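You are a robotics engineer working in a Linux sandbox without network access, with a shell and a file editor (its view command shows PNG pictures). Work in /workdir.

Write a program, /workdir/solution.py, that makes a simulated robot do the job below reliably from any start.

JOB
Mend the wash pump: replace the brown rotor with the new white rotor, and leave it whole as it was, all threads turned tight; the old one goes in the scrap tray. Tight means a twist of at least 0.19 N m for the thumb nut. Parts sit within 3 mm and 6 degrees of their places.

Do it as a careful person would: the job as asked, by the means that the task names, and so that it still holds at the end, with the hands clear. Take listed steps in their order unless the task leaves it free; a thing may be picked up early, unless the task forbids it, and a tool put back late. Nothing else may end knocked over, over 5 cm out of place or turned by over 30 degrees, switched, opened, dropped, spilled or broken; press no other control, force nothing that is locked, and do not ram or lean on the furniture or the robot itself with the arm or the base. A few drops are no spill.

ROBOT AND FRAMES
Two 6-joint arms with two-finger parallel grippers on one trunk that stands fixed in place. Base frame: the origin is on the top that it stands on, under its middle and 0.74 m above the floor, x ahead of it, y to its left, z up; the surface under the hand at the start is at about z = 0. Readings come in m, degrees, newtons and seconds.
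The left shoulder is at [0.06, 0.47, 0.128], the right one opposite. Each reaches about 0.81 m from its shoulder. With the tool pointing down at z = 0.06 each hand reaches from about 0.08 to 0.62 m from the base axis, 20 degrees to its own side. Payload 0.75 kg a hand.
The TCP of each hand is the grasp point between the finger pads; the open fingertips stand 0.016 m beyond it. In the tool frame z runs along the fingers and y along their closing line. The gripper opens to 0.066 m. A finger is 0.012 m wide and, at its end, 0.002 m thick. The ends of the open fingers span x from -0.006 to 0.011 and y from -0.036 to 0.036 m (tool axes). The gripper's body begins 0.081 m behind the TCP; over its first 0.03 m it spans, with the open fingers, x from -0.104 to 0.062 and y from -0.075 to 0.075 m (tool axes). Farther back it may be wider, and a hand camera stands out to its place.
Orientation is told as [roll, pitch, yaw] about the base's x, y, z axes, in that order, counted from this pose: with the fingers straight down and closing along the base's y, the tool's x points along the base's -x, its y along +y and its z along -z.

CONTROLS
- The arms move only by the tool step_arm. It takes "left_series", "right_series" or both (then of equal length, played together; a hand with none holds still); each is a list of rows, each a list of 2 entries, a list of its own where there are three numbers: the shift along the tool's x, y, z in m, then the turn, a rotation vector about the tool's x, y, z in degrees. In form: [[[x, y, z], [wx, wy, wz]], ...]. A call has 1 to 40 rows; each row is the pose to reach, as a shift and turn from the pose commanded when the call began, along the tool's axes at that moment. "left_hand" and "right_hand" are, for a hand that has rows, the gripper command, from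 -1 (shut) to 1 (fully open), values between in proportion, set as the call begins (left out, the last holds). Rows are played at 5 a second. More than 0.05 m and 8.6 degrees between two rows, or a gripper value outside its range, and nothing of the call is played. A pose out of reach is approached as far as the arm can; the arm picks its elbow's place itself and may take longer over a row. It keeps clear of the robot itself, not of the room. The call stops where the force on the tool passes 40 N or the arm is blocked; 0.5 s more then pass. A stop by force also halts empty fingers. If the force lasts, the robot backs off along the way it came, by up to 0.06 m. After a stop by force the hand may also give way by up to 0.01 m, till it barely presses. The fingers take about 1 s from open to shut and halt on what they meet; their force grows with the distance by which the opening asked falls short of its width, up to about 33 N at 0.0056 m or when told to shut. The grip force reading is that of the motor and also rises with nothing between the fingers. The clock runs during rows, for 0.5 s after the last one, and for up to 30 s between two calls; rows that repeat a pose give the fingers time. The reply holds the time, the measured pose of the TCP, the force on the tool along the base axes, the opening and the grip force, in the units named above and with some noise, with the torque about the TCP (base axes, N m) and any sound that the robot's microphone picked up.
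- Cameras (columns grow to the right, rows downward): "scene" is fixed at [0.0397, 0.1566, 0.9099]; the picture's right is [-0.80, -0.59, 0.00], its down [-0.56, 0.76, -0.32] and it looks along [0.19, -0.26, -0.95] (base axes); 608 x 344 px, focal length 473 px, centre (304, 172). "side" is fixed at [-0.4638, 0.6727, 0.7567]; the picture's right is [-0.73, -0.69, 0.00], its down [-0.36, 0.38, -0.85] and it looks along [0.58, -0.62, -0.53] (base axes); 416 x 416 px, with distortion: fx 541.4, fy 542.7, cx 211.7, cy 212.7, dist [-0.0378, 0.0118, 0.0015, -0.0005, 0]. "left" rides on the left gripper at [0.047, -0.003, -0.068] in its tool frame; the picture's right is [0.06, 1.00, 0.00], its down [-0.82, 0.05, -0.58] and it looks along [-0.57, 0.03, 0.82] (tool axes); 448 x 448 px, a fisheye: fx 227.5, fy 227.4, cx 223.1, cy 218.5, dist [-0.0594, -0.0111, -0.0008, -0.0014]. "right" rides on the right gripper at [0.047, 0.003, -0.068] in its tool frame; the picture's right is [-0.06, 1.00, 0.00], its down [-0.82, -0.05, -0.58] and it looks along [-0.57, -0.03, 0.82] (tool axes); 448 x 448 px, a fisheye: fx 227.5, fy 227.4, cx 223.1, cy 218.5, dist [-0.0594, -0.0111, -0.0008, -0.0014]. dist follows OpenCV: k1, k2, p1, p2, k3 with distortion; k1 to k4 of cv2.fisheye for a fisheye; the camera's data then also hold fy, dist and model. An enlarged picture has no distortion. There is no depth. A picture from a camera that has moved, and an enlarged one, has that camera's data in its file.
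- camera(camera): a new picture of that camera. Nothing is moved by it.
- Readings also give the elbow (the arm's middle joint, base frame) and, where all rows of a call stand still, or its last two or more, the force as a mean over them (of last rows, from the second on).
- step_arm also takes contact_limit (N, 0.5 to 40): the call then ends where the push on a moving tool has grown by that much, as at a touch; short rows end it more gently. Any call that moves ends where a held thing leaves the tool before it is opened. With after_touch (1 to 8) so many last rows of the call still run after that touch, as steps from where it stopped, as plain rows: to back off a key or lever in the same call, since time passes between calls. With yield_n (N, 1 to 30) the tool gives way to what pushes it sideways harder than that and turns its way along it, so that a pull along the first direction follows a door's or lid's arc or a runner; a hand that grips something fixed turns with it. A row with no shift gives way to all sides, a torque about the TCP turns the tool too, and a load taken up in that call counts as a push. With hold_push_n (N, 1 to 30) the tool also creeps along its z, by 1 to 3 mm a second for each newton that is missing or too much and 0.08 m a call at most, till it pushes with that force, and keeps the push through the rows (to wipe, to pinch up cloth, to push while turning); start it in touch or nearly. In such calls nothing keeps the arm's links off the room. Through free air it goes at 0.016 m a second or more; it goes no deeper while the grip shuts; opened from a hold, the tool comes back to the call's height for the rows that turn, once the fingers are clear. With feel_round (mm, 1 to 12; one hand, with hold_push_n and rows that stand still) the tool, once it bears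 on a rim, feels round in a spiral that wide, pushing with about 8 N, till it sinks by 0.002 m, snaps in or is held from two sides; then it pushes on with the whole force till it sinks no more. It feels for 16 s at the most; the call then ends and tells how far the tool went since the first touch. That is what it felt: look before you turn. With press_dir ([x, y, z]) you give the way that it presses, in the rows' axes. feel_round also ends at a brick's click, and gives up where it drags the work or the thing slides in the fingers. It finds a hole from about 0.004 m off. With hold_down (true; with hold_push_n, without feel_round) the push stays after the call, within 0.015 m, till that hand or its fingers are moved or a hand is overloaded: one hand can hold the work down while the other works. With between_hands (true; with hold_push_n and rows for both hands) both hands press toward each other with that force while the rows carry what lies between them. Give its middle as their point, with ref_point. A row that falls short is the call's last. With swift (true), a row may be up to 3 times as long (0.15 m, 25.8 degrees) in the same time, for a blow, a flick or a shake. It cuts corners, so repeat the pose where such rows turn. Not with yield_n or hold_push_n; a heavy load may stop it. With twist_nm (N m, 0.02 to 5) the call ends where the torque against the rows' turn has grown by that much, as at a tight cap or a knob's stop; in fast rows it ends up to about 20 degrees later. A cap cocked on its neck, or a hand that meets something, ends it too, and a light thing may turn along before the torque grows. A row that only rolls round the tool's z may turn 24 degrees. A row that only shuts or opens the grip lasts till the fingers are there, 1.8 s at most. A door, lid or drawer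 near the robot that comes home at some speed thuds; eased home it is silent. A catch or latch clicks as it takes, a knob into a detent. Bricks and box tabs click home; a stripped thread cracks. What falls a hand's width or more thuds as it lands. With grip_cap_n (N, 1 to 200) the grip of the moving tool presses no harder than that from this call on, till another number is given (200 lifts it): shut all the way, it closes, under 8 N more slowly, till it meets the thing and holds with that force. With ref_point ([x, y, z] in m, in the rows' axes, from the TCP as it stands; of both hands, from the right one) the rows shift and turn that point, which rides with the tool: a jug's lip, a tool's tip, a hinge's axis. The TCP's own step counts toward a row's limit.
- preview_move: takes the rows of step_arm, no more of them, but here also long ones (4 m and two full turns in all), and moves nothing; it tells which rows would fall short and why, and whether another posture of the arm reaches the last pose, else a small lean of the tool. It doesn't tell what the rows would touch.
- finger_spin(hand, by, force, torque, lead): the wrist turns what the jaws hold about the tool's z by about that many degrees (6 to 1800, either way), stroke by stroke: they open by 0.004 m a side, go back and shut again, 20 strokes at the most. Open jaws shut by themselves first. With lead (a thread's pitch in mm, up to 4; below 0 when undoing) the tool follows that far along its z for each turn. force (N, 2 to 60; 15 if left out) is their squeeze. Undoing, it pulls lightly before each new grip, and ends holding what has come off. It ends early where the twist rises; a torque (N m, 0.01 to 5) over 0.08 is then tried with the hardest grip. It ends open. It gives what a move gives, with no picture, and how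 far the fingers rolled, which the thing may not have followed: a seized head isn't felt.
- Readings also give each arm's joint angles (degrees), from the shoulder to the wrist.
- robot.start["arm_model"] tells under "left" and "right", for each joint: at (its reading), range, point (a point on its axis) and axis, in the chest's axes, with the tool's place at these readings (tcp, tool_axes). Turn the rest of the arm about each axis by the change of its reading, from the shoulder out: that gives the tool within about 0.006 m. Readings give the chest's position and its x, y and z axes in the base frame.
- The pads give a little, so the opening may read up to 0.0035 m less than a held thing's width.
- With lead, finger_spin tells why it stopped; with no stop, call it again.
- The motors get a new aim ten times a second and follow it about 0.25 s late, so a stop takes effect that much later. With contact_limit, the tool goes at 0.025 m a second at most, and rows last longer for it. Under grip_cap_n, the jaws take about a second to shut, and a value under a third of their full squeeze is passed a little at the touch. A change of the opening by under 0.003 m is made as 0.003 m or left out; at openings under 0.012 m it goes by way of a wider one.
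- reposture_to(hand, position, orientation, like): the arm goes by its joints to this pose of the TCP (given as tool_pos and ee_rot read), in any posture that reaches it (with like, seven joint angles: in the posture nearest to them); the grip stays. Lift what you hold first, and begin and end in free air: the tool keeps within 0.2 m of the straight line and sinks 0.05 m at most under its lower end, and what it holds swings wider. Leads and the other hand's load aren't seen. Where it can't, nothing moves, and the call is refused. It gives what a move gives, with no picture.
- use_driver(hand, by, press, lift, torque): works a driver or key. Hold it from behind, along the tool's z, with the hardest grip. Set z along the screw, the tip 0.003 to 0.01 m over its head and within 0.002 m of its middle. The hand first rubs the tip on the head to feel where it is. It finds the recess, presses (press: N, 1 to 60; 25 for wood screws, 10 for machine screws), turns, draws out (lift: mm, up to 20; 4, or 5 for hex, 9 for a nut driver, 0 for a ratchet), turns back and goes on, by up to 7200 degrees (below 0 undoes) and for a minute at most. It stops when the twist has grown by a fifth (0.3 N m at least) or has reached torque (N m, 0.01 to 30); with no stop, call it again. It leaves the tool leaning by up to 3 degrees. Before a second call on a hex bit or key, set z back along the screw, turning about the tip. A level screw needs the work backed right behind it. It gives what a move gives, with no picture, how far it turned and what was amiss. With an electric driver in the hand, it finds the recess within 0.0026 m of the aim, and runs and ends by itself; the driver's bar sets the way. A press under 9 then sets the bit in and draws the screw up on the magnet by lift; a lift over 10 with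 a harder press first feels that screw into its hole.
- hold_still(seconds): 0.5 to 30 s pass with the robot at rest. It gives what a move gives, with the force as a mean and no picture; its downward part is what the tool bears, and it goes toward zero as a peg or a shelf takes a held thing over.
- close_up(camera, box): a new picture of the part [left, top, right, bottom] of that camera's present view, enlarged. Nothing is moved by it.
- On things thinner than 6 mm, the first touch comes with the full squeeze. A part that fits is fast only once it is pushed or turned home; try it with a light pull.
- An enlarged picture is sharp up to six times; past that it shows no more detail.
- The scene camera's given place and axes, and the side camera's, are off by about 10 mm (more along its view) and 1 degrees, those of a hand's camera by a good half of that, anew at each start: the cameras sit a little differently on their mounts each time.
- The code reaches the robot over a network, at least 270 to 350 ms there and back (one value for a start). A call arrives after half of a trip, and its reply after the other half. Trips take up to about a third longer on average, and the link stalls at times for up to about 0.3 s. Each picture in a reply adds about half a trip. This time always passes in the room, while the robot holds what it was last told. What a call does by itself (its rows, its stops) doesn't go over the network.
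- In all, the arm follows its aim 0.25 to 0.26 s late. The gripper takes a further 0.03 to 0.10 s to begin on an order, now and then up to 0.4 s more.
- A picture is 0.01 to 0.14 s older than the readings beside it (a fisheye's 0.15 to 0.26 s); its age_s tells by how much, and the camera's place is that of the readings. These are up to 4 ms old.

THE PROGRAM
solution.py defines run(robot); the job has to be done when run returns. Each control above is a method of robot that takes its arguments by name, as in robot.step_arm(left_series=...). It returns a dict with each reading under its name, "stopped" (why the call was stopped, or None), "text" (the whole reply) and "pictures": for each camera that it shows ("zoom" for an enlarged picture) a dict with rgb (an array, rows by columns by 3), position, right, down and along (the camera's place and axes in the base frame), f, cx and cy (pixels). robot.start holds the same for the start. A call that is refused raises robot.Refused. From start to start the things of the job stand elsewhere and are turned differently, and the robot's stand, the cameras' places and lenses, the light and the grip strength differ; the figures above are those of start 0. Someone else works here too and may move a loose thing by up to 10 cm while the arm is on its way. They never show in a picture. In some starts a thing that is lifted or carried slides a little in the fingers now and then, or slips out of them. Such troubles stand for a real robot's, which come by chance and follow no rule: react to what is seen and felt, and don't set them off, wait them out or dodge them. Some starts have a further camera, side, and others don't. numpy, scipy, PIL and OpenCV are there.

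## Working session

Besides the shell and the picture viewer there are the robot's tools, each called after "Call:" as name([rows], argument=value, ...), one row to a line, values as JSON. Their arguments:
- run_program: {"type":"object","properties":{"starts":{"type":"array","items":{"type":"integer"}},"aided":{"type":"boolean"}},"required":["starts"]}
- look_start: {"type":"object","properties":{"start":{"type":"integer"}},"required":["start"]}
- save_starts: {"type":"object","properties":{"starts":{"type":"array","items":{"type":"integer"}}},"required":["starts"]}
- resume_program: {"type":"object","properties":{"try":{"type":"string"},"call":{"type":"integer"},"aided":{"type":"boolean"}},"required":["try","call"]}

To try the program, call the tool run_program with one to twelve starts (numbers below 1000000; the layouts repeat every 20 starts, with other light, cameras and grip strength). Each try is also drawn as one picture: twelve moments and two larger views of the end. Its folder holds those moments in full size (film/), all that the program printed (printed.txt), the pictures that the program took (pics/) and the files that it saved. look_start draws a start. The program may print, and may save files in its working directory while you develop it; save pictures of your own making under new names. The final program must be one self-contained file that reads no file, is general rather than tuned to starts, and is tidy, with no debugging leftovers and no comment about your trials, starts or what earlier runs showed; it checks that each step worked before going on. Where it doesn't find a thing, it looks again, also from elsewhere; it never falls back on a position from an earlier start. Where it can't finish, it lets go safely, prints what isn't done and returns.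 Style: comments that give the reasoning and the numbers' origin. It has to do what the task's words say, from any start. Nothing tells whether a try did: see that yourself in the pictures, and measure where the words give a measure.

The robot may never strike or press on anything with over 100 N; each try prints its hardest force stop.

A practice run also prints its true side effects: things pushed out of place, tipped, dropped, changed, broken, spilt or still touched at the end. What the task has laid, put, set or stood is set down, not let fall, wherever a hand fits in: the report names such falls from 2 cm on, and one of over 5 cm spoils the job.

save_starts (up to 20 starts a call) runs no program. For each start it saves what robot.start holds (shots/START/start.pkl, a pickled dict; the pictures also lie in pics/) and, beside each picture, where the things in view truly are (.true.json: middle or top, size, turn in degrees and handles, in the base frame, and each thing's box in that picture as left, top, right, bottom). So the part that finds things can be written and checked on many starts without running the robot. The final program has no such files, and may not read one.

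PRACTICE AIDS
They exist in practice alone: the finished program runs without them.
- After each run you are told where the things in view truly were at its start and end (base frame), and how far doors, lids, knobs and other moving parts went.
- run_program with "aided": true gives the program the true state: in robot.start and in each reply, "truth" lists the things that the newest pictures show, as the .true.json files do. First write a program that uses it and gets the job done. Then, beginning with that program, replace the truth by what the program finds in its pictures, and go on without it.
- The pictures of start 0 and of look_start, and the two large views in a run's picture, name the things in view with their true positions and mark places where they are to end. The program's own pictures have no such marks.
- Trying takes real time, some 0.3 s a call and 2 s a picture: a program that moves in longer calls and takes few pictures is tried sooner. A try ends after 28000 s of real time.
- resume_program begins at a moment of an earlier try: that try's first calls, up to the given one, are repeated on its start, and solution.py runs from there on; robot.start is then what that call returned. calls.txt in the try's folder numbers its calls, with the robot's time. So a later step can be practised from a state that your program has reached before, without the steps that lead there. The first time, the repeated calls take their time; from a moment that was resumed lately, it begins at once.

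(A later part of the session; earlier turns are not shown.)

```bash
cd /workdir && wc -l src/*.py && cat src/10_geometry.py src/20_picture.py
```

```text
    92 src/10_geometry.py
   296 src/20_picture.py
   302 src/30_parts.py
   317 src/40_arm.py
   189 src/50_bench.py
   240 src/60_job.py
   580 src/70_mend.py
  2016 total
from contextlib import suppress
from functools import partial
from itertools import product

import cv2
import numpy as np
from scipy.spatial.transform import Rotation

# ---------------------------------------------------------------------------
# Frames. Lengths are in mm and angles in degrees; a pose is a 4 x 4 matrix.
# ---------------------------------------------------------------------------

UP = np.array([0.0, 0.0, 1.0])
FINGERS_DOWN = np.diag([-1.0, 1.0, -1.0])   # the tool's axes at roll = pitch = yaw = 0


def turn(vector):
    return cv2.Rodrigues(np.radians(np.array(vector, float)))[0]


def turn_vector(matrix):
    return Rotation.from_matrix(matrix[:3, :3]).as_rotvec(degrees=True)


def pose(place=(0, 0, 0), axes=np.eye(3)):
    matrix = np.eye(4)
    matrix[:3, :3], matrix[:3, 3] = axes, place
    return matrix


def inverse(matrix):
    return pose(-matrix[:3, :3].T @ matrix[:3, 3], matrix[:3, :3].T)


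def carry(matrix, points):
    return np.asarray(points, float) @ matrix[:3, :3].T + matrix[:3, 3]


def nudge(six):
    """The pose for a shift and a rotation vector."""
    return pose(six[:3], turn(six[3:]))


def six_of(matrix):
    return np.r_[matrix[:3, 3], turn_vector(matrix)]


def gap(target, actual):
    """The shift and the turn, in the outer frame's axes, that lead from one pose to another."""
    return np.r_[target[:3, 3] - actual[:3, 3], turn_vector(target[:3, :3] @ actual[:3, :3].T)]


def bridged(matrix, six):
    return pose(matrix[:3, 3] + six[:3], turn(six[3:]) @ matrix[:3, :3])


def pointing_down(place, yaw=0.0):
    return pose(place, turn([0, 0, yaw]) @ FINGERS_DOWN)


def shifted(matrix, by):
    return pose(matrix[:3, 3] + by, matrix[:3, :3])


def upright(place, yaw=0.0):
    return pose(place, turn([0, 0, yaw]))


def yaw_of(matrix):
    """The yaw of a part or of a tool that points down; both have y level."""
    return np.degrees(np.arctan2(-matrix[0, 1], matrix[1, 1]))


def tilt_of(matrix):
    """How far a part's axis is from upright; 180 less the slant of a tool."""
    return np.degrees(np.arccos(np.clip(matrix[2, 2], -1, 1)))


def unit(vectors):
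    vectors = np.asarray(vectors, float)
    return vectors / (np.linalg.norm(vectors, axis=-1, keepdims=True) + 1e-12)


def length(vector):
    return float(np.linalg.norm(vector))


def swing(start, end):
    """The shortest rotation that takes one direction to another."""
    axis = np.cross(start, end)
    return turn(unit(axis) * np.degrees(np.arctan2(length(axis), np.dot(start, end))))


# ---------------------------------------------------------------------------
# Pictures, and fitting a known outline to their edges.
# ---------------------------------------------------------------------------

TIP = 15.0   # how far the fingertips stand beyond the TCP

# Each edge is sought in the mix of red, green and blue that shows it best.
LIGHT, YELLOW, RED, BLUE = range(4)
MIXES = np.array([[1 / 3, 1 / 3, 1 / 3], [0.5, 0.5, -1], [1, -1, 0], [-1, 0, 1]], np.float32)


def bench_grey(rgb):
    """The colour of the grey bench, which fills much of any wide picture."""
    pixels = rgb[::3, ::3].reshape(-1, 3).astype(float)
    top = pixels.max(1)
    grey = pixels[(top > 60) & (top - pixels.min(1) < 0.2 * top)]
    return np.median(grey, axis=0) if len(grey) > 50 else np.full(3, 120.0)


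class Picture:
    """A picture in units of the bench's grey, with its lens."""

    def __init__(self, data, grey):
        self.rgb = (data["rgb"] / grey).astype(np.float32)
        self.mixes = self.rgb @ MIXES.T
        self.size = np.array(self.rgb.shape[1::-1])
        self.told = pose(1000 * np.asarray(data["position"]),
                         turn(turn_vector(np.stack([data[k] for k in ("right", "down", "along")], 1))))
        self.focal = np.array([data["f"], data.get("fy", data["f"])])
        self.centre = np.array([data["cx"], data["cy"]]) - 0.5   # pixel centres lie at halves
        self.fisheye = data["dist"] if data.get("model") == "fisheye" else None
        self.pose = self.told   # where the camera truly was, as far as that is known
        self.hand = None        # for a hand's camera: its pose in the tool's frame, and the opening

    def bend(self, angle):
        k = self.fisheye
        return angle * (1 + k[0] * angle ** 2 + k[1] * angle ** 4 + k[2] * angle ** 6 + k[3] * angle ** 8)

    def pixels(self, points):
        """Where points in the camera's frame appear."""
        points = np.asarray(points, float)
        if self.fisheye is None:
            flat = points[..., :2] / np.maximum(points[..., 2:], 1e-3)
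        else:
            out = np.linalg.norm(points[..., :2], axis=-1, keepdims=True) + 1e-9
            angle = np.arctan2(out, points[..., 2:])
            flat = points[..., :2] / out * np.where(angle < 1.3, self.bend(angle), 9.0)   # the formula folds back far out
        return flat * self.focal + self.centre

    def rays(self, pixels):
        """The directions, in the camera's frame, that pixels look along."""
        flat = (np.asarray(pixels, float) - self.centre) / self.focal
        if self.fisheye is None:
            return unit(np.concatenate([flat, np.ones_like(flat[..., :1])], -1))
        angles = np.linspace(0, 1.3, 200)
        angle = np.interp(np.linalg.norm(flat, axis=-1, keepdims=True), self.bend(angles), angles)
        return np.concatenate([unit(flat) * np.sin(angle), np.cos(angle)], -1)

    def inside(self, pixels, border=2):
        within = ((pixels >= border) & (pixels <= self.size - 1 - border)).all(-1)
        if self.fisheye is not None:   # its picture is round, and the rim's edge is no edge of a thing
            within &= np.linalg.norm(pixels - self.centre, axis=-1) < self.size[0] / 2 - border
        return within

    def sample(self, image, pixels):
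        grid = pixels.reshape(len(pixels), -1, 2).astype(np.float32)
        values = cv2.remap(image, grid[..., 0], grid[..., 1], cv2.INTER_LINEAR, borderMode=cv2.BORDER_REPLICATE)
        return values.reshape(pixels.shape[:-1] + image.shape[2:])

    def read(self, image, points):
        """An image's values at points of the room, and which of these are in view."""
        points = carry(inverse(self.pose), points)
        pixels = self.pixels(points)
        return self.sample(image, pixels), self.inside(pixels) & self.clear(points)

    def clear(self, rays):
        """Which rays pass well over the fingertips or between them."""
        if self.hand is None:
            return np.ones(rays.shape[:-1], bool)
        mount, width = self.hand
        rays = rays @ mount[:3, :3].T
        x, y, _ = np.moveaxis(mount[:3, 3] + rays * (TIP - mount[2, 3]) / np.maximum(rays[..., 2:], 1e-3), -1, 0)
        return (rays[..., 2] > 0) & ((x > 12) | (np.abs(y) < width / 2 - 5))

    def tint(self, name):
        """1 where the picture has a colour, else 0. Hues are taken relative to brightness."""
        light, _, red, blue = np.moveaxis(cv2.GaussianBlur(self.mixes, (0, 0), 0.6), -1, 0)
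        warm, red = -blue / (light + 0.03), red / (light + 0.03)
        if name == "white":
            return self.bright(light, np.abs(warm) < 0.3)
        return {"yellow": (warm > 0.7) & (red < 0.6 * warm),    # brass, the label and the tray: warm 1.2
                "red": (red > 0.45) & (red > 0.6 * warm),       # the motor's coil: red 0.8
                "tan": (warm > 0.3) & (warm < 0.9) & (red < 0.6 * warm),
                "blue": warm < -0.35,
                "black": (light < 0.45) & (np.abs(warm) < 0.4),
                "grey": (light > 0.5) & (light < 1.3) & (np.abs(warm) < 0.2) & (np.abs(red) < 0.12)
                }[name].astype(np.float32)

    def bright(self, light, hueless):
        """The new rotor's white is 1.5 times the bench around it, which is unevenly lit.

        Dark things do not count as bench. The gaps between the impeller's vanes are filled.
        """
        window = 2 * int(np.clip(55 * self.focal[0] / self.pose[2, 3], 10, 127)) + 1   # some 110 mm of the bench
        lit = np.float32(light > 0.5)
        mean = cv2.blur(light * lit, (window, window)) / (cv2.blur(lit, (window, window)) + 1e-3)
        bench = cv2.medianBlur(np.clip(100 * np.where(lit, light, mean), 0, 255).astype(np.uint8), window) / 100
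        gaps = cv2.getStructuringElement(cv2.MORPH_ELLIPSE, (window // 8 | 1,) * 2)
        return cv2.morphologyEx(np.float32(hueless & (light > np.maximum(1.1, 1.22 * bench))), cv2.MORPH_CLOSE, gaps)


# An outline is an array with a row for each edge point: its place, the edge's
# direction, the direction to the side where the mix is higher, the mix, the
# least step that counts as an edge, and 1 if either side may be the higher.

def edge_rows(points, along, higher, mix, step, either=False):
    rows = np.zeros((len(points), 12))
    rows[:, :3], rows[:, 3:6], rows[:, 6:9], rows[:, 9:] = points, along, higher, (mix, step, either)
    return rows


def line(start, end, higher, mix=LIGHT, step=0.1, either=False, spacing=2.0):
    start, end = np.array(start, float), np.array(end, float)
    count = max(2, int(length(end - start) / spacing))
    points = start + np.outer((np.arange(count) + 0.5) / count, end - start)
    return edge_rows(points, unit(end - start), higher, mix, step, either)


def circle(centre, radius, inner, mix=LIGHT, step=0.1, count=60, toward=None, span=90):
    """A level circle. inner is +1 where its inside is higher, -1 where lower, 0 if not known.

    With toward, only the arc within span degrees of that direction is given.
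    """
    angles = np.arange(count) * 2 * np.pi / count
    out = np.stack([np.cos(angles), np.sin(angles), 0 * angles], 1)
    if toward is not None:
        out = out[out[:, :2] @ unit(toward[:2]) >= np.cos(np.radians(span))]
    return edge_rows(centre + radius * out, np.cross(UP, out), -out * (inner or 1), mix, step, inner == 0)


def flanks(start, end, radius, eye, inner, mix=LIGHT, step=0.1):
    """The two sides of a rod as the eye sees them."""
    start, end = np.array(start, float), np.array(end, float)
    axis = unit(end - start)
    to_eye = eye - start - axis * (axis @ (eye - start))
    rows = [np.zeros((0, 12))]
    for side in (-1, 1) if length(to_eye) > 1.3 * radius else ():
        out = turn(axis * side * np.degrees(np.arccos(radius / length(to_eye)))) @ unit(to_eye)
        rows.append(line(start + radius * out, end + radius * out, -out * (inner or 1), mix, step, inner == 0, 1.5))
    return np.vstack(rows)


def drum(radius, low, high, eye, inner, mix=LIGHT, step=0.1, y=0.0):
    """The silhouette of an upright cylinder: the far rim of a face that shows, else its near rim."""
    to_eye = eye - (0, y, 0)
    wall = np.degrees(np.arccos(min(1.0, radius / (length(to_eye[:2]) + 1e-6))))
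    rows = [flanks((0, y, low), (0, y, high), radius, eye, inner, mix, step)]
    for z, shows in ((low, eye[2] < low), (high, eye[2] > high)):
        rows.append(circle((0, y, z), radius, inner, mix, step, int(20 + 2.5 * radius),
                           -to_eye if shows else to_eye, 180 - wall if shows else wall))
    return np.vstack(rows)


def hidden(points, eye, solids, beyond=False):
    """Which points lie behind solids, or with beyond, in front of them.

    Solids are upright slabs with round ends: (x0, y0, x1, y1, radius, low, high).
    """
    covered = np.zeros(len(points), bool)
    ray = points - eye if beyond else eye - points
    rise = np.where(np.abs(ray[:, 2]) < 1e-6, 1e-6, ray[:, 2])
    for x0, y0, x1, y1, radius, low, high in solids:
        ends = np.clip((np.array([[low], [high]]) - points[:, 2]) / rise, 0, 1)
        shares = np.linspace(ends[0], ends[1], 16)
        flat = points[:, :2] + shares[..., None] * ray[:, :2] - (x0, y0)
        spine = np.array([x1 - x0, y1 - y0], float)
        flat = flat - np.clip(flat @ spine / (spine @ spine + 1e-9), 0, 1)[..., None] * spine
        covered |= (np.linalg.norm(flat, axis=-1).min(0) < radius) & (np.abs(ends[1] - ends[0]) > 1e-4)
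    return covered


def distances(points, solids):
    """How far points lie outside solids."""
    least = np.full(len(points), np.inf)
    for x0, y0, x1, y1, radius, low, high in solids:
        flat, spine = points[:, :2] - (x0, y0), np.array([x1 - x0, y1 - y0], float)
        flat = flat - np.clip(flat @ spine / (spine @ spine + 1e-9), 0, 1)[:, None] * spine
        outside = np.stack([np.linalg.norm(flat, axis=1) - radius, np.maximum(low - points[:, 2], points[:, 2] - high)])
        least = np.minimum(least, np.linalg.norm(np.maximum(outside, 0), axis=0) + np.minimum(outside.max(0), 0))
    return least


def in_picture(picture, rows, view):
    """Pixels of an outline under the pose view, and the normals toward the higher side."""
    points = carry(view, rows[:, :3])
    pixels = picture.pixels(points)
    along = unit(picture.pixels(points + 0.1 * rows[:, 3:6] @ view[:3, :3].T) - pixels)
    higher = picture.pixels(points + 0.1 * rows[:, 6:9] @ view[:3, :3].T) - pixels
    normals = along[:, ::-1] * (1, -1)
    return pixels, normals * np.sign((normals * higher).sum(1))[:, None]


def best_shift(picture, rows, view, reach):
    """The shift in the picture, within reach pixels, that lays most of an outline on edges."""
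    pixels, normals = in_picture(picture, rows, view)
    smooth = cv2.GaussianBlur(picture.mixes, (0, 0), 1.5)
    slopes = [cv2.Sobel(smooth, cv2.CV_32F, *order, ksize=3, scale=0.5) for order in ((1, 0), (0, 1))]
    steps = np.arange(-reach, reach + 1, 2 if reach > 12 else 1)
    shifts = np.stack(np.meshgrid(steps, steps), -1).reshape(-1, 2)
    votes = np.zeros(len(shifts))
    for pixel, normal, (mix, step, either) in zip(pixels, normals, rows[:, 9:]):
        at = np.rint(pixel + shifts).astype(int)
        seen = picture.inside(at)
        x, y = at[seen].T
        rise = normal[0] * slopes[0][y, x, int(mix)] + normal[1] * slopes[1][y, x, int(mix)]
        beside = np.abs(normal[1] * slopes[0][y, x, int(mix)] - normal[0] * slopes[1][y, x, int(mix)])
        votes[seen] += np.clip(((np.abs(rise) if either else rise) - 1.5 * beside) / (2 * step), 0, 1)
    votes *= 1 - 0.1 * (shifts ** 2).sum(1) / reach ** 2   # of two like places, the nearer
    return shifts[np.argmax(votes)]


def nearest_edges(picture, rows, pixels, normals, spread):
    """How far along each normal the edge lies, and whether there is one."""
    offsets = np.arange(-2.5 * spread - 2, 2.5 * spread + 2.01, 0.5)
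    along = normals[:, ::-1] * (1, -1)
    grid = pixels[:, None] + offsets[:, None] * normals[:, None]
    values = sum(picture.sample(picture.mixes, grid + k * along[:, None]) for k in (-1, 0, 1)) / 3
    values = np.take_along_axis(values, rows[:, 9].astype(int)[:, None, None], 2)[..., 0]
    rises = (values[:, 6:] + values[:, 5:-1] - values[:, 1:-5] - values[:, :-6]) / 2
    rises = np.where(rows[:, 11:] > 0, np.abs(rises), rises) / rows[:, 10:11]
    before, here, after = rises[:, :-2], rises[:, 1:-1], rises[:, 2:]
    offsets = offsets[4:-4]
    worth = np.where((here >= before) & (here > after) & (here > 1), np.sqrt(np.abs(here)), 0)
    best = np.argmax(worth * np.exp(-0.5 * (offsets / spread) ** 2), 1)
    pick = np.arange(len(rows)), best
    vertex = 0.5 * (before[pick] - after[pick]) / np.minimum(before[pick] - 2 * here[pick] + after[pick], -1e-6)
    return offsets[best] + 0.5 * np.clip(vertex, -1, 1), worth[pick] > 0


class Fit:
    """The pose of a known outline in the camera's frame.

    outline(view) gives the edge points that can be seen under that pose. slack
    tells how far off the guess may be (shift and turn in the part's own axes,
    one standard deviation). The guess is first moved bodily by up to reach
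    pixels, then drawn to ever nearer edges by robust least squares. The true
    edges may stray from the outline by rough millimetres, as a knurl does.
    """

    def __init__(self, picture, outline, guess, slack, reach, rough):
        self.view, self.share, self.count = guess, 0.0, 0
        stray = max(1.0, rough * picture.focal[0] / length(guess[:3, 3]))
        self.doubt = np.array(slack, float)
        prior = np.diag(1 / np.maximum(self.doubt, 1e-4) ** 2)
        state = np.zeros(6)
        for spread in ([None, 8] if reach else []) + [max(spread, 1.5 * stray - 0.5) for spread in (6, 4, 3, 2, 1.5, 1, 1)]:
            rows = outline(self.view)
            pixels, normals = in_picture(picture, rows, self.view)
            seen = picture.inside(pixels, 3)
            if seen.sum() < 8:
                self.share = 0.0
                return
            rows, pixels, normals = rows[seen], pixels[seen], normals[seen]
            if spread is None:
                gaps, found = normals @ best_shift(picture, rows, self.view, reach), np.ones(len(rows), bool)
            else:
                gaps, found = nearest_edges(picture, rows, pixels, normals, spread)
            targets = pixels + gaps[:, None] * normals

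            def misses(six):
                return ((picture.pixels(carry(guess @ nudge(six), rows[:, :3])) - targets) * normals).sum(1)

            for _ in range(4):
                miss = misses(state)
                slope = np.stack([(misses(state + 1e-3 * e) - miss) / 1e-3 for e in np.eye(6)], 1)
                # Neighbouring points share their errors, so each counts as good to about a pixel.
                weight = found / (1 + (miss / (0.5 * (spread or 99))) ** 2) / (spread or 3) ** 2
                normal = slope.T @ (weight[:, None] * slope) + prior
                state = state - np.linalg.solve(normal, slope.T @ (weight * miss) + prior @ state)
            self.view = guess @ nudge(state)
            self.rows, self.targets, self.miss = rows, targets, misses(state)
            self.matched = found & (np.abs(self.miss) < 1.2 * stray)
            self.count, self.share = int(self.matched.sum()), float(self.matched.mean())
            self.covariance = np.linalg.inv(normal)
            self.doubt = np.sqrt(np.diag(self.covariance))


def best_fit(picture, outline, guess, slack, reach=0, depths=(0,), rough=0.1):
    """A fit that is sought farther afield, and from nearer and farther guesses, while too few edges match."""
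    best = Fit(picture, outline, guess, slack, 0, rough)
    for depth in depths:
        if best.share < 0.8 and (reach or depth):
            fit = Fit(picture, outline, shifted(guess, depth * unit(guess[:3, 3])), slack, reach, rough)
            best = fit if fit.share > best.share else best
    return best
```

```bash
cd /workdir && cat src/30_parts.py
```

```text
# ---------------------------------------------------------------------------
# The fingers and the pump's parts, as measured from enlarged pictures.
# ---------------------------------------------------------------------------

PAD_MIDDLE = 3.0   # how far the middle of the pads lies from the wrist's axis, along the tool's x


def finger_outline(width):
    """The end of each finger and the two edges that run back from it, in the tool's frame."""
    rows = []
    for side in (-1, 1):
        y = side * width / 2
        rows += [line((-1, y, TIP), (7.3, y, TIP), (0, -side, 0), spacing=0.6),
                 line((-2.2, y + 0.1 * side, TIP - 1), (-9.7, y + 2.13 * side, TIP - 22), (0, -side, 0), spacing=1),
                 line((8.33, y + 2.38 * side, TIP - 1), (12.55, y + 11.35 * side, TIP - 22), (1, 0, 0), spacing=1)]
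    return np.vstack(rows)


def behind_fingers(points, width):
    """Which points, in the tool's frame with the eye's place first, the fingers hide."""
    eye, points = points[0], points[1:]
    covered = np.zeros(len(points), bool)
    for z in np.arange(TIP + 0.5, -45, -2.0):
        back = TIP - z
        x, y, _ = (eye + (points - eye) * ((z - eye[2]) / np.maximum(points[:, 2:] - eye[2], 1e-3))).T
        covered |= ((points[:, 2] > z) & (x > -3 - 0.36 * back) & (x < 9.3 + 0.2 * back)
                    & (np.abs(y) > width / 2 - 0.8 + 0.1 * back) & (np.abs(y) < width / 2 + 3.2 + 0.45 * back))
    return covered


def lowest_tip(tool, width):
    return carry(tool, hand_points(width)[:18])[:, 2].min()


def hand_points(width):
    """Points all over the fingers, the camera and the gripper's body, in the tool's frame."""
    points = []
    for back in np.arange(0, 96, 6):
        inner, outer = width / 2 + 0.1 * back, min(width / 2 + 2.5 + 0.43 * back, 75)
        points += [(x, side * y, TIP - back) for side in (-1, 1) for y in (inner, (inner + outer) / 2, outer)
                   for x in np.linspace(-2 - 0.36 * back, 8.3 + 0.2 * back, 3)]
    points += [(x, y, z) for x in (32, 47, 64) for y in (-15, 0, 15) for z in (-60, -72)]
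    points += [(x, y, -81) for x in np.linspace(-104, 62, 15) for y in np.linspace(-75, 75, 13)]
    points += [(x, y, z) for x in np.linspace(-104, 70, 6) for y in np.linspace(-75, 75, 6) for z in (-111, -150)]
    return np.array(points)


class Thing:
    """Something with known edges and a known bulk, and the pose at which it was last seen."""

    solids = []
    rough = 0.1      # how far its true edges stray from the outline
    lost_at = None   # while its pose is unknown: where it was last

    def __init__(self, name, pose=None):
        self.name, self.pose = name, pose

    def edges(self, eye):
        raise NotImplementedError

    def unhidden(self, rows, eye, beyond=False):
        """The edges that the thing itself does not hide; with beyond, those that do not have it behind them."""
        cores = [(*spine, radius - 0.8, low + 0.8, high - 0.8) for *spine, radius, low, high in self.solids]
        return rows[~hidden(rows[:, :3], eye, cores, beyond)]

    def outline(self, eye):
        return self.unhidden(self.edges(eye), eye)

    def refined(self, picture, view):
        return view

    @property
    def span(self):
        """How far it reaches from its axis."""
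        return max(np.hypot(x, y) + radius for x0, y0, x1, y1, radius, _, _ in self.solids for x, y in ((x0, y0), (x1, y1)))

    def skin(self, margin=0.0):
        """Points round the rims of the solids, 64 for each."""
        round_about = circle((0, 0, 0), 1, 1, count=16)[:, :3]
        return np.vstack([(x, y, z) + (radius + margin) * round_about for x0, y0, x1, y1, radius, low, high in self.solids
                          for x, y in ((x0, y0), (x1, y1)) for z in (low, high)])


class Mast(Thing):
    """The robot's trunk: a round foot, and a pole that leans back by 17 degrees. The arms' feet count with it."""

    solids = ([(0, 0, 0, 0, 50, 0, 60), (0, 0, 0, 0, 38, 60, 100)] + [(60, y, 60, y, 112, 0, 70) for y in (-470, 470)]
              + [(27 - 0.3 * z, 0, 9 - 0.3 * z, 0, 22, z, z + 60) for z in range(100, 700, 60)])


class Leaflet(Thing):
    """An A3 board that leans back by 27 degrees. The origin is in the middle of its foot, x away from the robot."""

    # Only the fixed camera measures it, so these steps stand 15 mm proud of it, except at its foot, where parts may roll.
    solids = [(x, -205, x, 205, 20, 0, min(2 * x + 10, 280)) for x in range(19, 200, 14)]


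class Plate(Thing):
    """The fixed plate with its cradle. The origin is on the bench under the rotor, x toward the outlet."""

    solids = [(-66, y, 66, y, 9, 0, 8) for y in np.linspace(-66, 66, 12)] + [(-28, y, 28, y, 9, 0, 26) for y in (-36, 36)]

    def outline(self, eye):
        """The yellow label, the four screws and the black cradle."""
        rows = [line((-73.2, -50, 8), (-73.2, 50, 8), (1, 0, 0), YELLOW, 0.25),
                line((-61.1, -50, 8), (-61.1, 50, 8), (-1, 0, 0), YELLOW, 0.25)]
        for side in (-1, 1):
            rows.append(line((-72, 50 * side, 8), (-63, 50 * side, 8), (0, -side, 0), YELLOW, 0.25, spacing=1))
            z = 8 if side * eye[1] > 44.6 else 26   # the foot of a wall that faces the eye, else its top
            rows.append(line((-36, 44.6 * side, z), (36, 44.6 * side, z), (0, side, 0), LIGHT, 0.15))
            for end in (-1, 1):
                rows.append(circle((66 * end, 66 * side, 8.5), 4.05, -1, LIGHT, 0.08, 24))
                z = 8 if end * eye[0] > 36.6 else 26
                rows.append(line((36.6 * end, 32 * side, z), (36.6 * end, 44 * side, z), (end, 0, 0), LIGHT, 0.15, spacing=1))
        return np.vstack(rows)


STUDS = (52.0, -52.0)   # their y on the motor


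class Motor(Thing):
    """The motor, which lies loose in the cradle with about 0.6 mm of play. Its frame is like the plate's."""

    solids = ([(0, 0, 0, 0, 31, 44, 58), (0, -52, 0, 52, 10, 52, 58), (0, 0, 0, 0, 18.2, 58, 63),
               (-40, -10, -40, 10, 10.5, 12, 42), (-25, -10, -25, 10, 10.5, 12, 42), (-60, -7, -60, 7, 4, 28, 32)]
              + [(0, y, 0, y, 3, 58, 102) for y in STUDS])

    def edges(self, eye):
        """The red seal, the sides of the red coil, and the studs."""
        rows = [circle((0, 0, 58), 27.63, 1, RED, 0.1, 70), circle((0, 0, 58), 24.97, -1, RED, 0.1, 70)]
        for y in STUDS:
            side = np.sign(y)
            if side * eye[1] < 17:
                rows.append(line((-46, 20.7 * side, 38.6), (-26, 20.7 * side, 38.6), (0, -side, 0), RED, 0.1, spacing=1))
            rows.append(flanks((0, y, 60), (0, y, 90), 2.85, eye, 0, LIGHT, 0.04))
        return np.vstack(rows)


class Part(Thing):
    """A part that comes off. Its frame has the origin in its foot and z up its axis.

    radius and height are those of the round body that the fingers take, waist is
    where their tips go, seat is the foot's height in the pump, and entry tells how
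    far above its seat the part first meets what guides it. tints colour its
    solids in turn. It is sought by the first, which is centred at the height heart.
    spare_grips are other ways to take it when it has fallen: a point, the width
    there, and whether the fingers close along the axis instead of across it.
    """

    rests = (0, 90, 180)   # the tilts at which it can lie on a flat top
    symmetry = 0      # the least spin after which it looks the same; 0 for any
    grip = None       # while it is held: its pose in the tool's frame

    @property
    def girth(self):
        return 2 * self.radius

    @property
    def middle(self):
        return carry(self.pose, (0, 0, self.height / 2))

    @property
    def top(self):
        return np.r_[self.middle[:2], carry(self.pose, self.skin())[:, 2].max()]

    @property
    def stands(self):
        return tilt_of(self.pose) < 10

    @property
    def level(self):
        """Its pose without the few degrees of tilt that a fit leaves on a part that stands."""
        return upright(self.middle - self.height / 2 * UP, yaw_of(self.pose)) if self.stands else self.pose

    @property
    def lean(self):
        """While it is held: the angle between its axis and the fingers."""
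        return 180 - tilt_of(self.grip)

    def colours(self, picture):
        return np.max([picture.tint(name) for name in self.tints], 0)

    def lose(self):
        self.lost_at, self.pose = self.middle, None

    def hold(self, lean, spin, point=None, endwise=False):
        """The tool's pose in the part's frame, leaning about the line along which the fingers close.

        From the side, the tips must pass well beyond the axis, and the pads' middle must lie on it.
        """
        axes = turn([0, 0, spin]) @ turn([0, -lean, 0]) @ FINGERS_DOWN @ turn([0, 0, 90 * endwise])
        sideways = np.sin(np.radians(lean)) ** 2
        return pose(point or (0, 0, self.waist + 3), axes) @ pose((-PAD_MIDDLE * sideways, 0, 3 + 3 * sideways - TIP))

    def landing(self, slant):
        """Its pose on the bench, over the origin, as upright as a hand that slants by so much can hold it."""
        axes = turn(unit(np.cross(UP, self.grip[2, :3])) * max(0.0, self.lean - slant))
        return pose(np.r_[-axes[:2, 2] * self.height / 2, -(self.skin() @ axes[2]).min()], axes)

    def distinct(self, poses, count):
        """The numbers of the first few poses that differ by more than 20 degrees in a way that shows."""
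        axes, kept = [0, 2] if self.symmetry == 360 else [2], []
        for number, candidate in enumerate(poses):
            if len(kept) < count and all(np.abs(candidate - poses[k])[:3, axes].max() > 0.35 for k in kept):
                kept.append(number)
        return kept

    def tipped(self, start):
        """A pose tipped about the heart by 20 and 40 degrees, to eight sides."""
        heart, sides = pose(self.heart * UP), circle((0, 0, 0), 1, 1, count=8)[:, :3]
        return [bridged(start @ heart, np.r_[0, 0, 0, angle * side]) @ inverse(heart) for angle in (20, 40) for side in sides]

    def attitudes(self):
        """Every way it might lie, some 15 degrees apart."""
        spins = range(0, 360, 20) if self.symmetry == 360 else [0]
        return [turn([0, 0, yaw]) @ turn([tilt, 0, 0]) @ turn([0, 0, spin]) for tilt in range(0, 181, 15) for spin in spins
                for yaw in np.linspace(0, 360, max(1, round(24 * np.sin(np.radians(tilt)))), endpoint=False)]


class Nut(Part):
    tints, heart = ["yellow"], 8
    radius, height, waist, seat, entry = 12.2, 14, 5.5, 96, 6
    solids = [(0, 0, 0, 0, 12.2, 4, 14), (0, 0, 0, 0, 7, 0, 4)]
    spare_grips = [((0, 0, 7), 14, True)]
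    rough = 0.35

    def edges(self, eye):
        """The knurl and the boss under it against the background, the bore, and from below the boss's rim."""
        rows = [self.unhidden(np.vstack([drum(12.2, 4.3, 13.7, eye, 1, YELLOW, 0.12), drum(7, 0.2, 4, eye, 1, YELLOW, 0.12)]), eye, True)]
        if abs(eye[2] - 7) > 0.3 * length(eye):
            rows.append(circle((0, 0, 14 * (eye[2] > 0)), 3.2, -1, LIGHT, 0.03, 30))
        if eye[2] < -0.6 * length(eye):
            rows.append(drum(7, 0, 3, eye, 0, LIGHT, 0.03))
        return np.vstack(rows)


class Ring(Part):
    tints, heart = ["blue"], 12.5
    radius, height, waist, seat, entry = 23.0, 25, 14, 58, 20
    solids = [(0, 0, 0, 0, 23, 0, 25)]
    spare_grips = [((0, 0, 12.5), 25, True)]
    symmetry = 60

    def edges(self, eye):
        rows = [drum(22.95, 0.2, 24.5, eye, 1, BLUE, 0.1)]
        if eye[2] > 25:
            rows.append(circle((0, 0, 25), 8.85, -1, BLUE, 0.1, 50, eye, 100))
        elif eye[2] < 0:
            rows.append(circle((0, 0, 0), 19, -1, LIGHT, 0.05, 80, eye, 100))
        return np.vstack(rows)

    def refined(self, picture, view):
        """The spin, from the six dark windows in its wall; they are 19 degrees wide."""
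        eye = inverse(view)[:3, 3]
        if length(eye[:2]) < 35:
            return view
        angles = np.degrees(np.arctan2(eye[1], eye[0])) + np.arange(-45, 45.1, 0.5)
        wall = np.array([[turn([0, 0, angle]) @ (23, 0, z) for z in (11, 13.5, 16)] for angle in angles])
        shade = picture.sample(picture.mixes, picture.pixels(carry(view, wall)))[..., LIGHT].mean(1)
        rise = np.gradient(cv2.GaussianBlur(shade, (0, 0), 1.5).ravel())
        spins = np.arange(-30, 30, 0.5)
        off = (angles - spins[:, None]) % 60 - 30   # from the nearest window's middle
        votes = (np.exp(-(off - 9.5) ** 2 / 2) - np.exp(-(off + 9.5) ** 2 / 2)) @ rise
        return view @ upright((0, 0, 0), spins[np.argmax(votes)])


class Rotor(Part):
    heart, rests = 38, (0, 75, 180)
    radius, height, waist, seat, entry = 17.0, 46, 37, 32, 31
    solids = [(0, 0, 0, 0, 17, 32, 46), (0, 0, 0, 0, 9.5, 0, 28)]
    spare_grips = [((0, 0, 19), 19, False), ((0, 0, 7), 19, False), ((0, 0, 23), 46, True)]
    rough = 0.25

    def __init__(self, name, *tints):
        super().__init__(name)
        self.tints = tints

    def edges(self, eye):
        """The stem, the rims of the impeller, which is open at the side, and its eye. The brown one shows by its hue."""
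        stem, rim = ((-1, LIGHT, 0.08), (1, LIGHT, 0.04)) if "white" in self.tints else ((0, BLUE, 0.05), (0, YELLOW, 0.04))
        rows = [drum(9.5, 0.3, 27.5, eye, *stem)]
        for z, shows in ((45.8, eye[2] > 46), (32.2, eye[2] < 32)):
            rows.append(circle((0, 0, z), 17, *rim, 64, -eye if shows else eye, 110 if shows else 60))
        if eye[2] > 46:
            rows.append(circle((0, 0, 45.8), 7.4, -1, LIGHT, 0.08, 44, eye, 120))
        return np.vstack(rows)


class Housing(Part):
    tints, heart, rests = ["black"], 20, (0, 90, 120)
    radius, height, waist, seat, entry = 14.6, 56, 41, 58, 44
    solids = [(0, 0, 0, 0, 28.75, 0, 32), (0, 0, 0, 0, 14.9, 32, 56), (0, -52, 0, 52, 2, 0, 30),
              (20, -8.7, 52, -8.7, 9, 8, 25)] + [(0, y, 0, y, 8, 0, 32) for y in STUDS]
    spare_grips = [((0, 0, 51), 29.2, False), ((0, 0, 16), 57.5, False)] + [((0, y, 16), 16, False) for y in STUDS]
    symmetry = 360

    def edges(self, eye):
        rows = np.vstack([drum(28.75, 0, 32, eye, -1, LIGHT, 0.04), drum(14.85, 33, 55.5, eye, -1, LIGHT, 0.04),
                          flanks((30, -8.7, 16.5), (52, -8.7, 16.5), 8.9, eye, -1, LIGHT, 0.04)]
                         + [drum(8, 0, 31.8, eye, -1, LIGHT, 0.04, y) for y in STUDS])
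        return self.unhidden(rows, eye, beyond=True)   # black on black shows no edge
```

```bash
cd /workdir && cat src/40_arm.py
```

```text
# ---------------------------------------------------------------------------
# The arms.
# ---------------------------------------------------------------------------

class Trouble(Exception):
    """A step has not worked."""


class Slip(Trouble):
    """A part has left the fingers. That comes by chance, so it is no reason to give up."""


class Link:
    """The robot's calls, with the newest readings kept."""

    def __init__(self, robot):
        self.robot, self.readings = robot, robot.start

    def call(self, name, **arguments):
        try:
            reply = getattr(self.robot, name)(**arguments)
        except self.robot.Refused as refusal:
            raise Trouble(f"the robot has refused a call: {refusal}") from None
        if "left_tool_pos" in reply:
            self.readings = reply
        return reply


class Chain:
    """The arm as its motors report it. The third of the seven joints is a dummy."""

    JOINTS = [0, 1, 3, 4, 5, 6]

    def __init__(self, start, side):
        model, chest = start["arm_model"][side], 1000 * np.array(start["chest position"])
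        self.at = np.array(model["at"])[self.JOINTS]
        self.range = np.array(model["range"])[self.JOINTS]
        self.points = 1000 * np.array(model["point"])[self.JOINTS] + chest
        self.axes = unit(np.array(model["axis"])[self.JOINTS])
        self.home = pose(1000 * np.array(model["tcp"]) + chest, turn(turn_vector(np.array(model["tool_axes"]).T)))

    def solve(self, angles):
        """The tool's pose, and its shift and turn per degree of each joint."""
        link, points, axes = np.eye(4), [], []
        for point, axis, angle in zip(self.points, self.axes, angles - self.at):
            points.append(carry(link, point))
            axes.append(link[:3, :3] @ axis)
            spin = turn(axis * angle)
            link = link @ pose(point - spin @ point, spin)
        tool = link @ self.home
        return tool, np.vstack([np.radians(np.cross(axes, tool[:3, 3] - np.array(points))).T, np.array(axes).T])

    def angles_for(self, target, angles, tool_at=None):
        """Joint angles near the given ones that bring the tool to target, and the miss that is left."""
        for _ in range(30):
            tool, slopes = self.solve(angles)
            miss = gap(target, tool_at(angles) if tool_at else tool)
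            if length(miss) < 0.003:
                break
            step = np.linalg.solve(slopes.T @ slopes + 0.002 * np.eye(6), slopes.T @ miss)
            angles = np.clip(angles + step * min(1, 25 / np.abs(step).max()), *self.range.T)
        return angles, length(miss)


# How far each joint's command can change before friction lets it move (degrees).
DEAD_BAND = np.array([0.45, 0.8, -0.85, 0.25, 0.35, 0.4])
# A shake that dies away from twice the dead band leaves each joint in its middle.
WIGGLE = np.linspace(2.0, 0.55, 22) * (-1) ** np.arange(22)

# What is not known of an arm at first, one standard deviation: six joint offsets,
# the sag at shoulder and elbow, where it stands, how its camera sits about the
# fingertips, and a last trim that holds only near the newest picture.
DOUBTS = np.array([2.5, 0.6, 0.6, 3, 2, 2.5, 0.4, 0.3, 25, 25, 1.5,
                   0.3, 0.3, 0.4, 0.4, 0.4, 0.15, 0.5, 0.5, 0.5, 0.12, 0.12, 0.12])
TRIM = slice(17, 23)


class Arm:
    """One arm. Its poses are true ones, in the frame that the pump's plate fixes.

    The motors' readings are off by millimetres and degrees, but smoothly so. A
    Kalman filter learns the errors from each picture of the plate, and between
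    pictures the corrected readings are good to a few tenths of a millimetre.
    """

    def __init__(self, link, side):
        self.link, self.side = link, side
        self.chain = Chain(link.robot.start, side)
        first = link.robot.start["pictures"][side]
        self.grey = bench_grey(first["rgb"])
        self.lens = Picture(first, self.grey)
        self.told_mount = inverse(self.reported()) @ self.lens.told
        self.finger_mount = self.told_mount
        self.errors, self.covariance = np.zeros(len(DOUBTS)), np.diag(DOUBTS ** 2)
        self.aim = self.reported()   # the commanded pose, from which rows are counted
        self.droop = np.zeros(6)     # what to add to the joints' command so that they arrive
        self.drag = []               # the wrist's torque readings after turning freely: its own friction
        self.held, self.held_width = None, 0.0
        self.learnt = False

    # --- readings ---

    def reading(self, name):
        return self.link.readings[f"{self.side}_{name}"]

    def reported(self):
        axes = Rotation.from_euler("xyz", self.reading("ee_rot"), degrees=True).as_matrix()
        return pose(1000 * np.array(self.reading("tool_pos")), axes @ FINGERS_DOWN)

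    def angles(self, reported=None):
        rounded = np.array(self.reading("joint angles"))[Chain.JOINTS]
        return self.chain.angles_for(self.reported() if reported is None else reported, rounded)[0]

    @property
    def width(self):
        return 1000 * self.reading("width")

    @property
    def has_lost(self):
        return self.held is not None and self.width < self.held_width - 7

    @property
    def tool(self):
        return self.tool_at(self.angles())

    @property
    def shoulder(self):
        return self.chain.points[1] + self.errors[8:11]

    # --- the true arm ---

    def tool_at(self, angles, errors=None):
        errors = self.errors if errors is None else errors
        levers = self.chain.solve(angles)[1][2, 1:3] / 6   # about 1 at the usual reach
        tool = self.chain.solve(angles + errors[:6] + np.r_[0, errors[6:8] * levers, 0, 0, 0])[0]
        return bridged(shifted(tool, errors[8:11]), errors[TRIM])

    def mount(self, errors=None):
        """The camera's pose in the tool's frame."""
        errors = self.errors if errors is None else errors
        return pose((0, 0, TIP)) @ nudge(errors[11:17]) @ pose((0, 0, -TIP)) @ self.finger_mount

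    def outward(self, place):
        """The bearing of a place from the shoulder: at that yaw the wrist is in the middle of its range."""
        return np.degrees(np.arctan2(place[1] - self.shoulder[1], place[0] - self.shoulder[0]))

    def wound(self, tool):
        """A tool's yaw, counted so that it never jumps within the wrist's range."""
        middle = self.outward(tool[:3, 3])
        return (yaw_of(swing(tool[:3, 2], -UP) @ tool[:3, :3]) - middle + 180) % 360 - 180 + middle

    def angles_for(self, target):
        """Joint angles for a true pose."""
        swung = self.outward(target[:3, 3]) - self.outward(self.chain.home[:3, 3])
        seed = self.chain.at.copy()
        seed[0] += swung / self.chain.axes[0, 2]
        seed[5] += (self.wound(target) - yaw_of(self.chain.home) - swung) / np.sign(self.chain.axes[5, 2])
        angles, miss = self.chain.angles_for(target, seed, self.tool_at)
        if miss > 0.1:
            raise Trouble(f"a place is out of the {self.side} arm's reach")
        return angles

    def reaches(self, target):
        """Whether a pose can be taken with elbow and wrist well bent and every joint off its stops.

        By the arm's model the wrist lies 200 behind the TCP and gets 606 from the shoulder at most.
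        """
        wrist = length(carry(target, (0, 0, -200)) - self.shoulder)
        if not 220 < wrist < 592 or abs(self.wound(target) - self.outward(target[:3, 3])) > 158:
            return False
        try:
            angles = self.angles_for(target)
        except Trouble:
            return False
        return angles[4] > 15 and np.abs(angles[:, None] - self.chain.range).min() > 6

    def learn(self, picture, plate, fit):
        """Update the errors from a fit of the plate, whose pose is known."""
        self.errors[TRIM] = 0
        self.covariance[TRIM, :] = self.covariance[:, TRIM] = 0
        self.covariance[TRIM, TRIM] = np.diag(DOUBTS[TRIM] ** 2)

        def miss(errors):
            camera = self.tool_at(picture.angles, errors) @ self.mount(errors)
            return six_of(inverse(fit.view) @ inverse(camera) @ plate.pose)

        noise = 2 * fit.covariance + np.diag([0.05, 0.05, 0.1, 0.03, 0.03, 0.03]) ** 2
        errors = self.errors
        for _ in range(3):
            now = miss(errors)
            slopes = np.stack([(miss(errors + 0.01 * e) - now) / 0.01 for e in np.eye(len(errors))], 1)
            gain = self.covariance @ slopes.T @ np.linalg.inv(slopes @ self.covariance @ slopes.T + noise)
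            errors = self.errors - gain @ (now + slopes @ (self.errors - errors))
        self.errors, self.covariance = errors, self.covariance - gain @ slopes @ self.covariance
        self.learnt = True

    # --- the hand's camera ---

    def picture(self, points=None):
        """The whole fisheye view, or an enlargement that just holds the points."""
        if points is None:
            data = self.link.call("camera", camera=self.side)["pictures"][self.side]
            self.grey = bench_grey(data["rgb"])
        else:
            box = self.box_for(carry(inverse(self.tool @ self.mount()), points))
            data = self.link.call("close_up", camera=self.side, box=box)["pictures"]["zoom"]
        picture = Picture(data, self.grey)
        picture.angles = self.angles(picture.told @ inverse(self.told_mount))
        picture.pose, picture.hand = self.tool_at(picture.angles) @ self.mount(), (self.mount(), self.width)
        return picture

    def box_for(self, points):
        """The fisheye box whose undistorted enlargement spans points in the camera's frame."""
        flat = np.clip(points[:, :2] / np.maximum(points[:, 2:], 1), -1.45, 1.45)
        middle, half = (flat.max(0) + flat.min(0)) / 2, max(np.ptp(flat, axis=0).max() / 2, 0.16)
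        wanted = np.clip([middle - half, middle + half], -1.45, 1.45)
        box = self.lens.pixels(np.c_[wanted, [1, 1]])
        for _ in range(15):
            rim = np.stack(np.meshgrid(*np.linspace(*box, 5).T), -1).reshape(-1, 2)
            rays = self.lens.rays(rim)
            flat = rays[:, :2] / rays[:, 2:]
            spanned = np.array([flat.min(0), flat.max(0)])
            box += 0.5 * self.lens.focal * (np.arctan(wanted) - np.arctan(spanned))
        box[1] = np.maximum(box[1], box[0] + 20)
        return [int(v) for v in np.clip(np.rint(box), 0, self.lens.size).ravel()]

    # --- moves ---

    def send(self, rows, **options):
        """Play rows of shift and turn, 5 a second. Tells why the call was stopped, if it was."""
        series = [[(row[:3] / 1000).tolist(), row[3:].tolist()] for row in rows]
        reply = self.link.call("step_arm", **{f"{self.side}_series": series}, **options)
        self.aim = self.aim @ nudge(rows[-1])
        if reply["stopped"]:
            self.aim = self.reported()
        elif "out of reach" in reply["text"]:   # then the robot's command has stayed behind as well
            self.aim = self.chain.solve(self.angles() + self.droop)[0]
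        if self.held:
            self.held.pose = self.tool @ self.held.grip
        return reply["stopped"]

    def play(self, commands, **options):
        stopped = self.send([six_of(inverse(self.aim) @ command) for command in commands], **options)
        if self.has_lost:
            raise Slip(f"the {self.held.name} has slipped out of the fingers")
        if stopped:
            raise Trouble(f"the {self.side} arm was stopped: {stopped}")

    def between(self, start, end, share):
        """A pose on the straight way; yaw and lean are blended apart, so that the wrist stays in its range."""
        leans = np.array([turn_vector(swing(-UP, tool[:3, 2])) for tool in (start, end)])
        weights = np.array([1 - share, share])
        level = pointing_down(weights @ [start[:3, 3], end[:3, 3]], weights @ [self.wound(start), self.wound(end)])
        return bridged(level, np.r_[0, 0, 0, weights @ leans])

    def move(self, *targets, speed=130.0, spin=38.0):
        """Go through true poses in straight lines, to within the friction's few millimetres."""
        commands, last = [], self.aim
        for target in targets:
            end = self.chain.solve(self.angles_for(target) + self.droop)[0]
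            tenths = [self.between(last, end, share) for share in np.linspace(0, 1, 11)]
            seconds = 10 * max(max(length(step[:3]) / speed, length(step[3:]) / spin) for step in map(gap, tenths[1:], tenths))
            count = int(5 * seconds) + 1
            commands += [self.between(last, end, share) for share in np.arange(1, count + 1) / count] + [end]
            last = end
        for first in range(0, len(commands), 20):   # 20 rows turn by less than half a turn
            self.play(commands[first:first + 20])
        if length(gap(last, self.reported())[:3]) > 40:
            raise Trouble(f"the {self.side} arm has not got where it was sent")

    def shake_to(self, target, strength=1.0):
        """Go to a near pose with a dying shake, which undoes the joints' friction."""
        angles = self.angles_for(target)
        start = self.chain.angles_for(self.aim, self.angles())[0]
        end = angles + self.droop
        shares = np.minimum(1, np.arange(1, len(WIGGLE) + 2) / 8)
        commands = [self.chain.solve(start + share * (end - start) + strength * shake * DEAD_BAND)[0]
                    for share, shake in zip(shares, np.r_[WIGGLE, 0])]
        self.play(commands)
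        return angles - self.angles()

    def glide(self, target, speed=20.0):
        """A short straight move with the friction made up for: good to about a millimetre sideways."""
        angles = self.angles_for(target)
        start, end = self.chain.angles_for(self.aim, self.angles())[0], angles + self.droop
        way = length(self.chain.solve(end)[0][:3, 3] - self.aim[:3, 3])
        count = int(np.clip(2 * np.ceil(2.5 * way / speed), 4, 38))
        lead = 0.45 * np.abs(DEAD_BAND) * np.clip((end - start) / 0.15, -1, 1)
        path = [start + (end - start) * (k + 1) / count + lead + 0.7 * (-1) ** k * DEAD_BAND for k in range(count)]
        self.play([self.chain.solve(joints)[0] for joints in path + [end]])

    def settle(self, target, within=0.8, height=2.0, point=(0, 0, TIP), tries=7):
        """Bring a point of the tool to its place in free air; tells the sideways miss."""
        if length(gap(target, self.tool)) > 15:
            self.move(target)
        for attempt in range(tries):
            self.droop += (0.7 if attempt == 0 else 0.45) * self.shake_to(target)
            miss = carry(target, point) - carry(self.tool, point)
            if length(miss[:2]) < within * (1 + 0.1 * attempt) and abs(miss[2]) < height * (1 + 0.1 * attempt):
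                break
        return length(miss[:2])

    def jaws(self, width):
        """The argument that sets the opening; 0 shuts the fingers on what they meet, with about 33 N."""
        return {f"{self.side}_hand": float(np.clip(width / 33 - 1, -1, 1))}

    def fingers(self, width):
        if width == 0 or abs(width - self.width) > 3:
            self.send(np.zeros((6, 6)), **self.jaws(width))

    def roll(self, by, pace, width=None, rise=0.0, **options):
        """Turn the wrist alone, counterclockwise from above, by pace degrees a row; first set the fingers if asked."""
        shares = np.linspace(0, 1, int(np.ceil(abs(by) / pace)) + 1)[1:]
        if width is not None:
            shares, options = np.r_[np.zeros(4), shares], {**options, **self.jaws(width)}
        return self.send([share * np.array([0, 0, -rise, 0, 0, -by]) for share in shares], **options)
```

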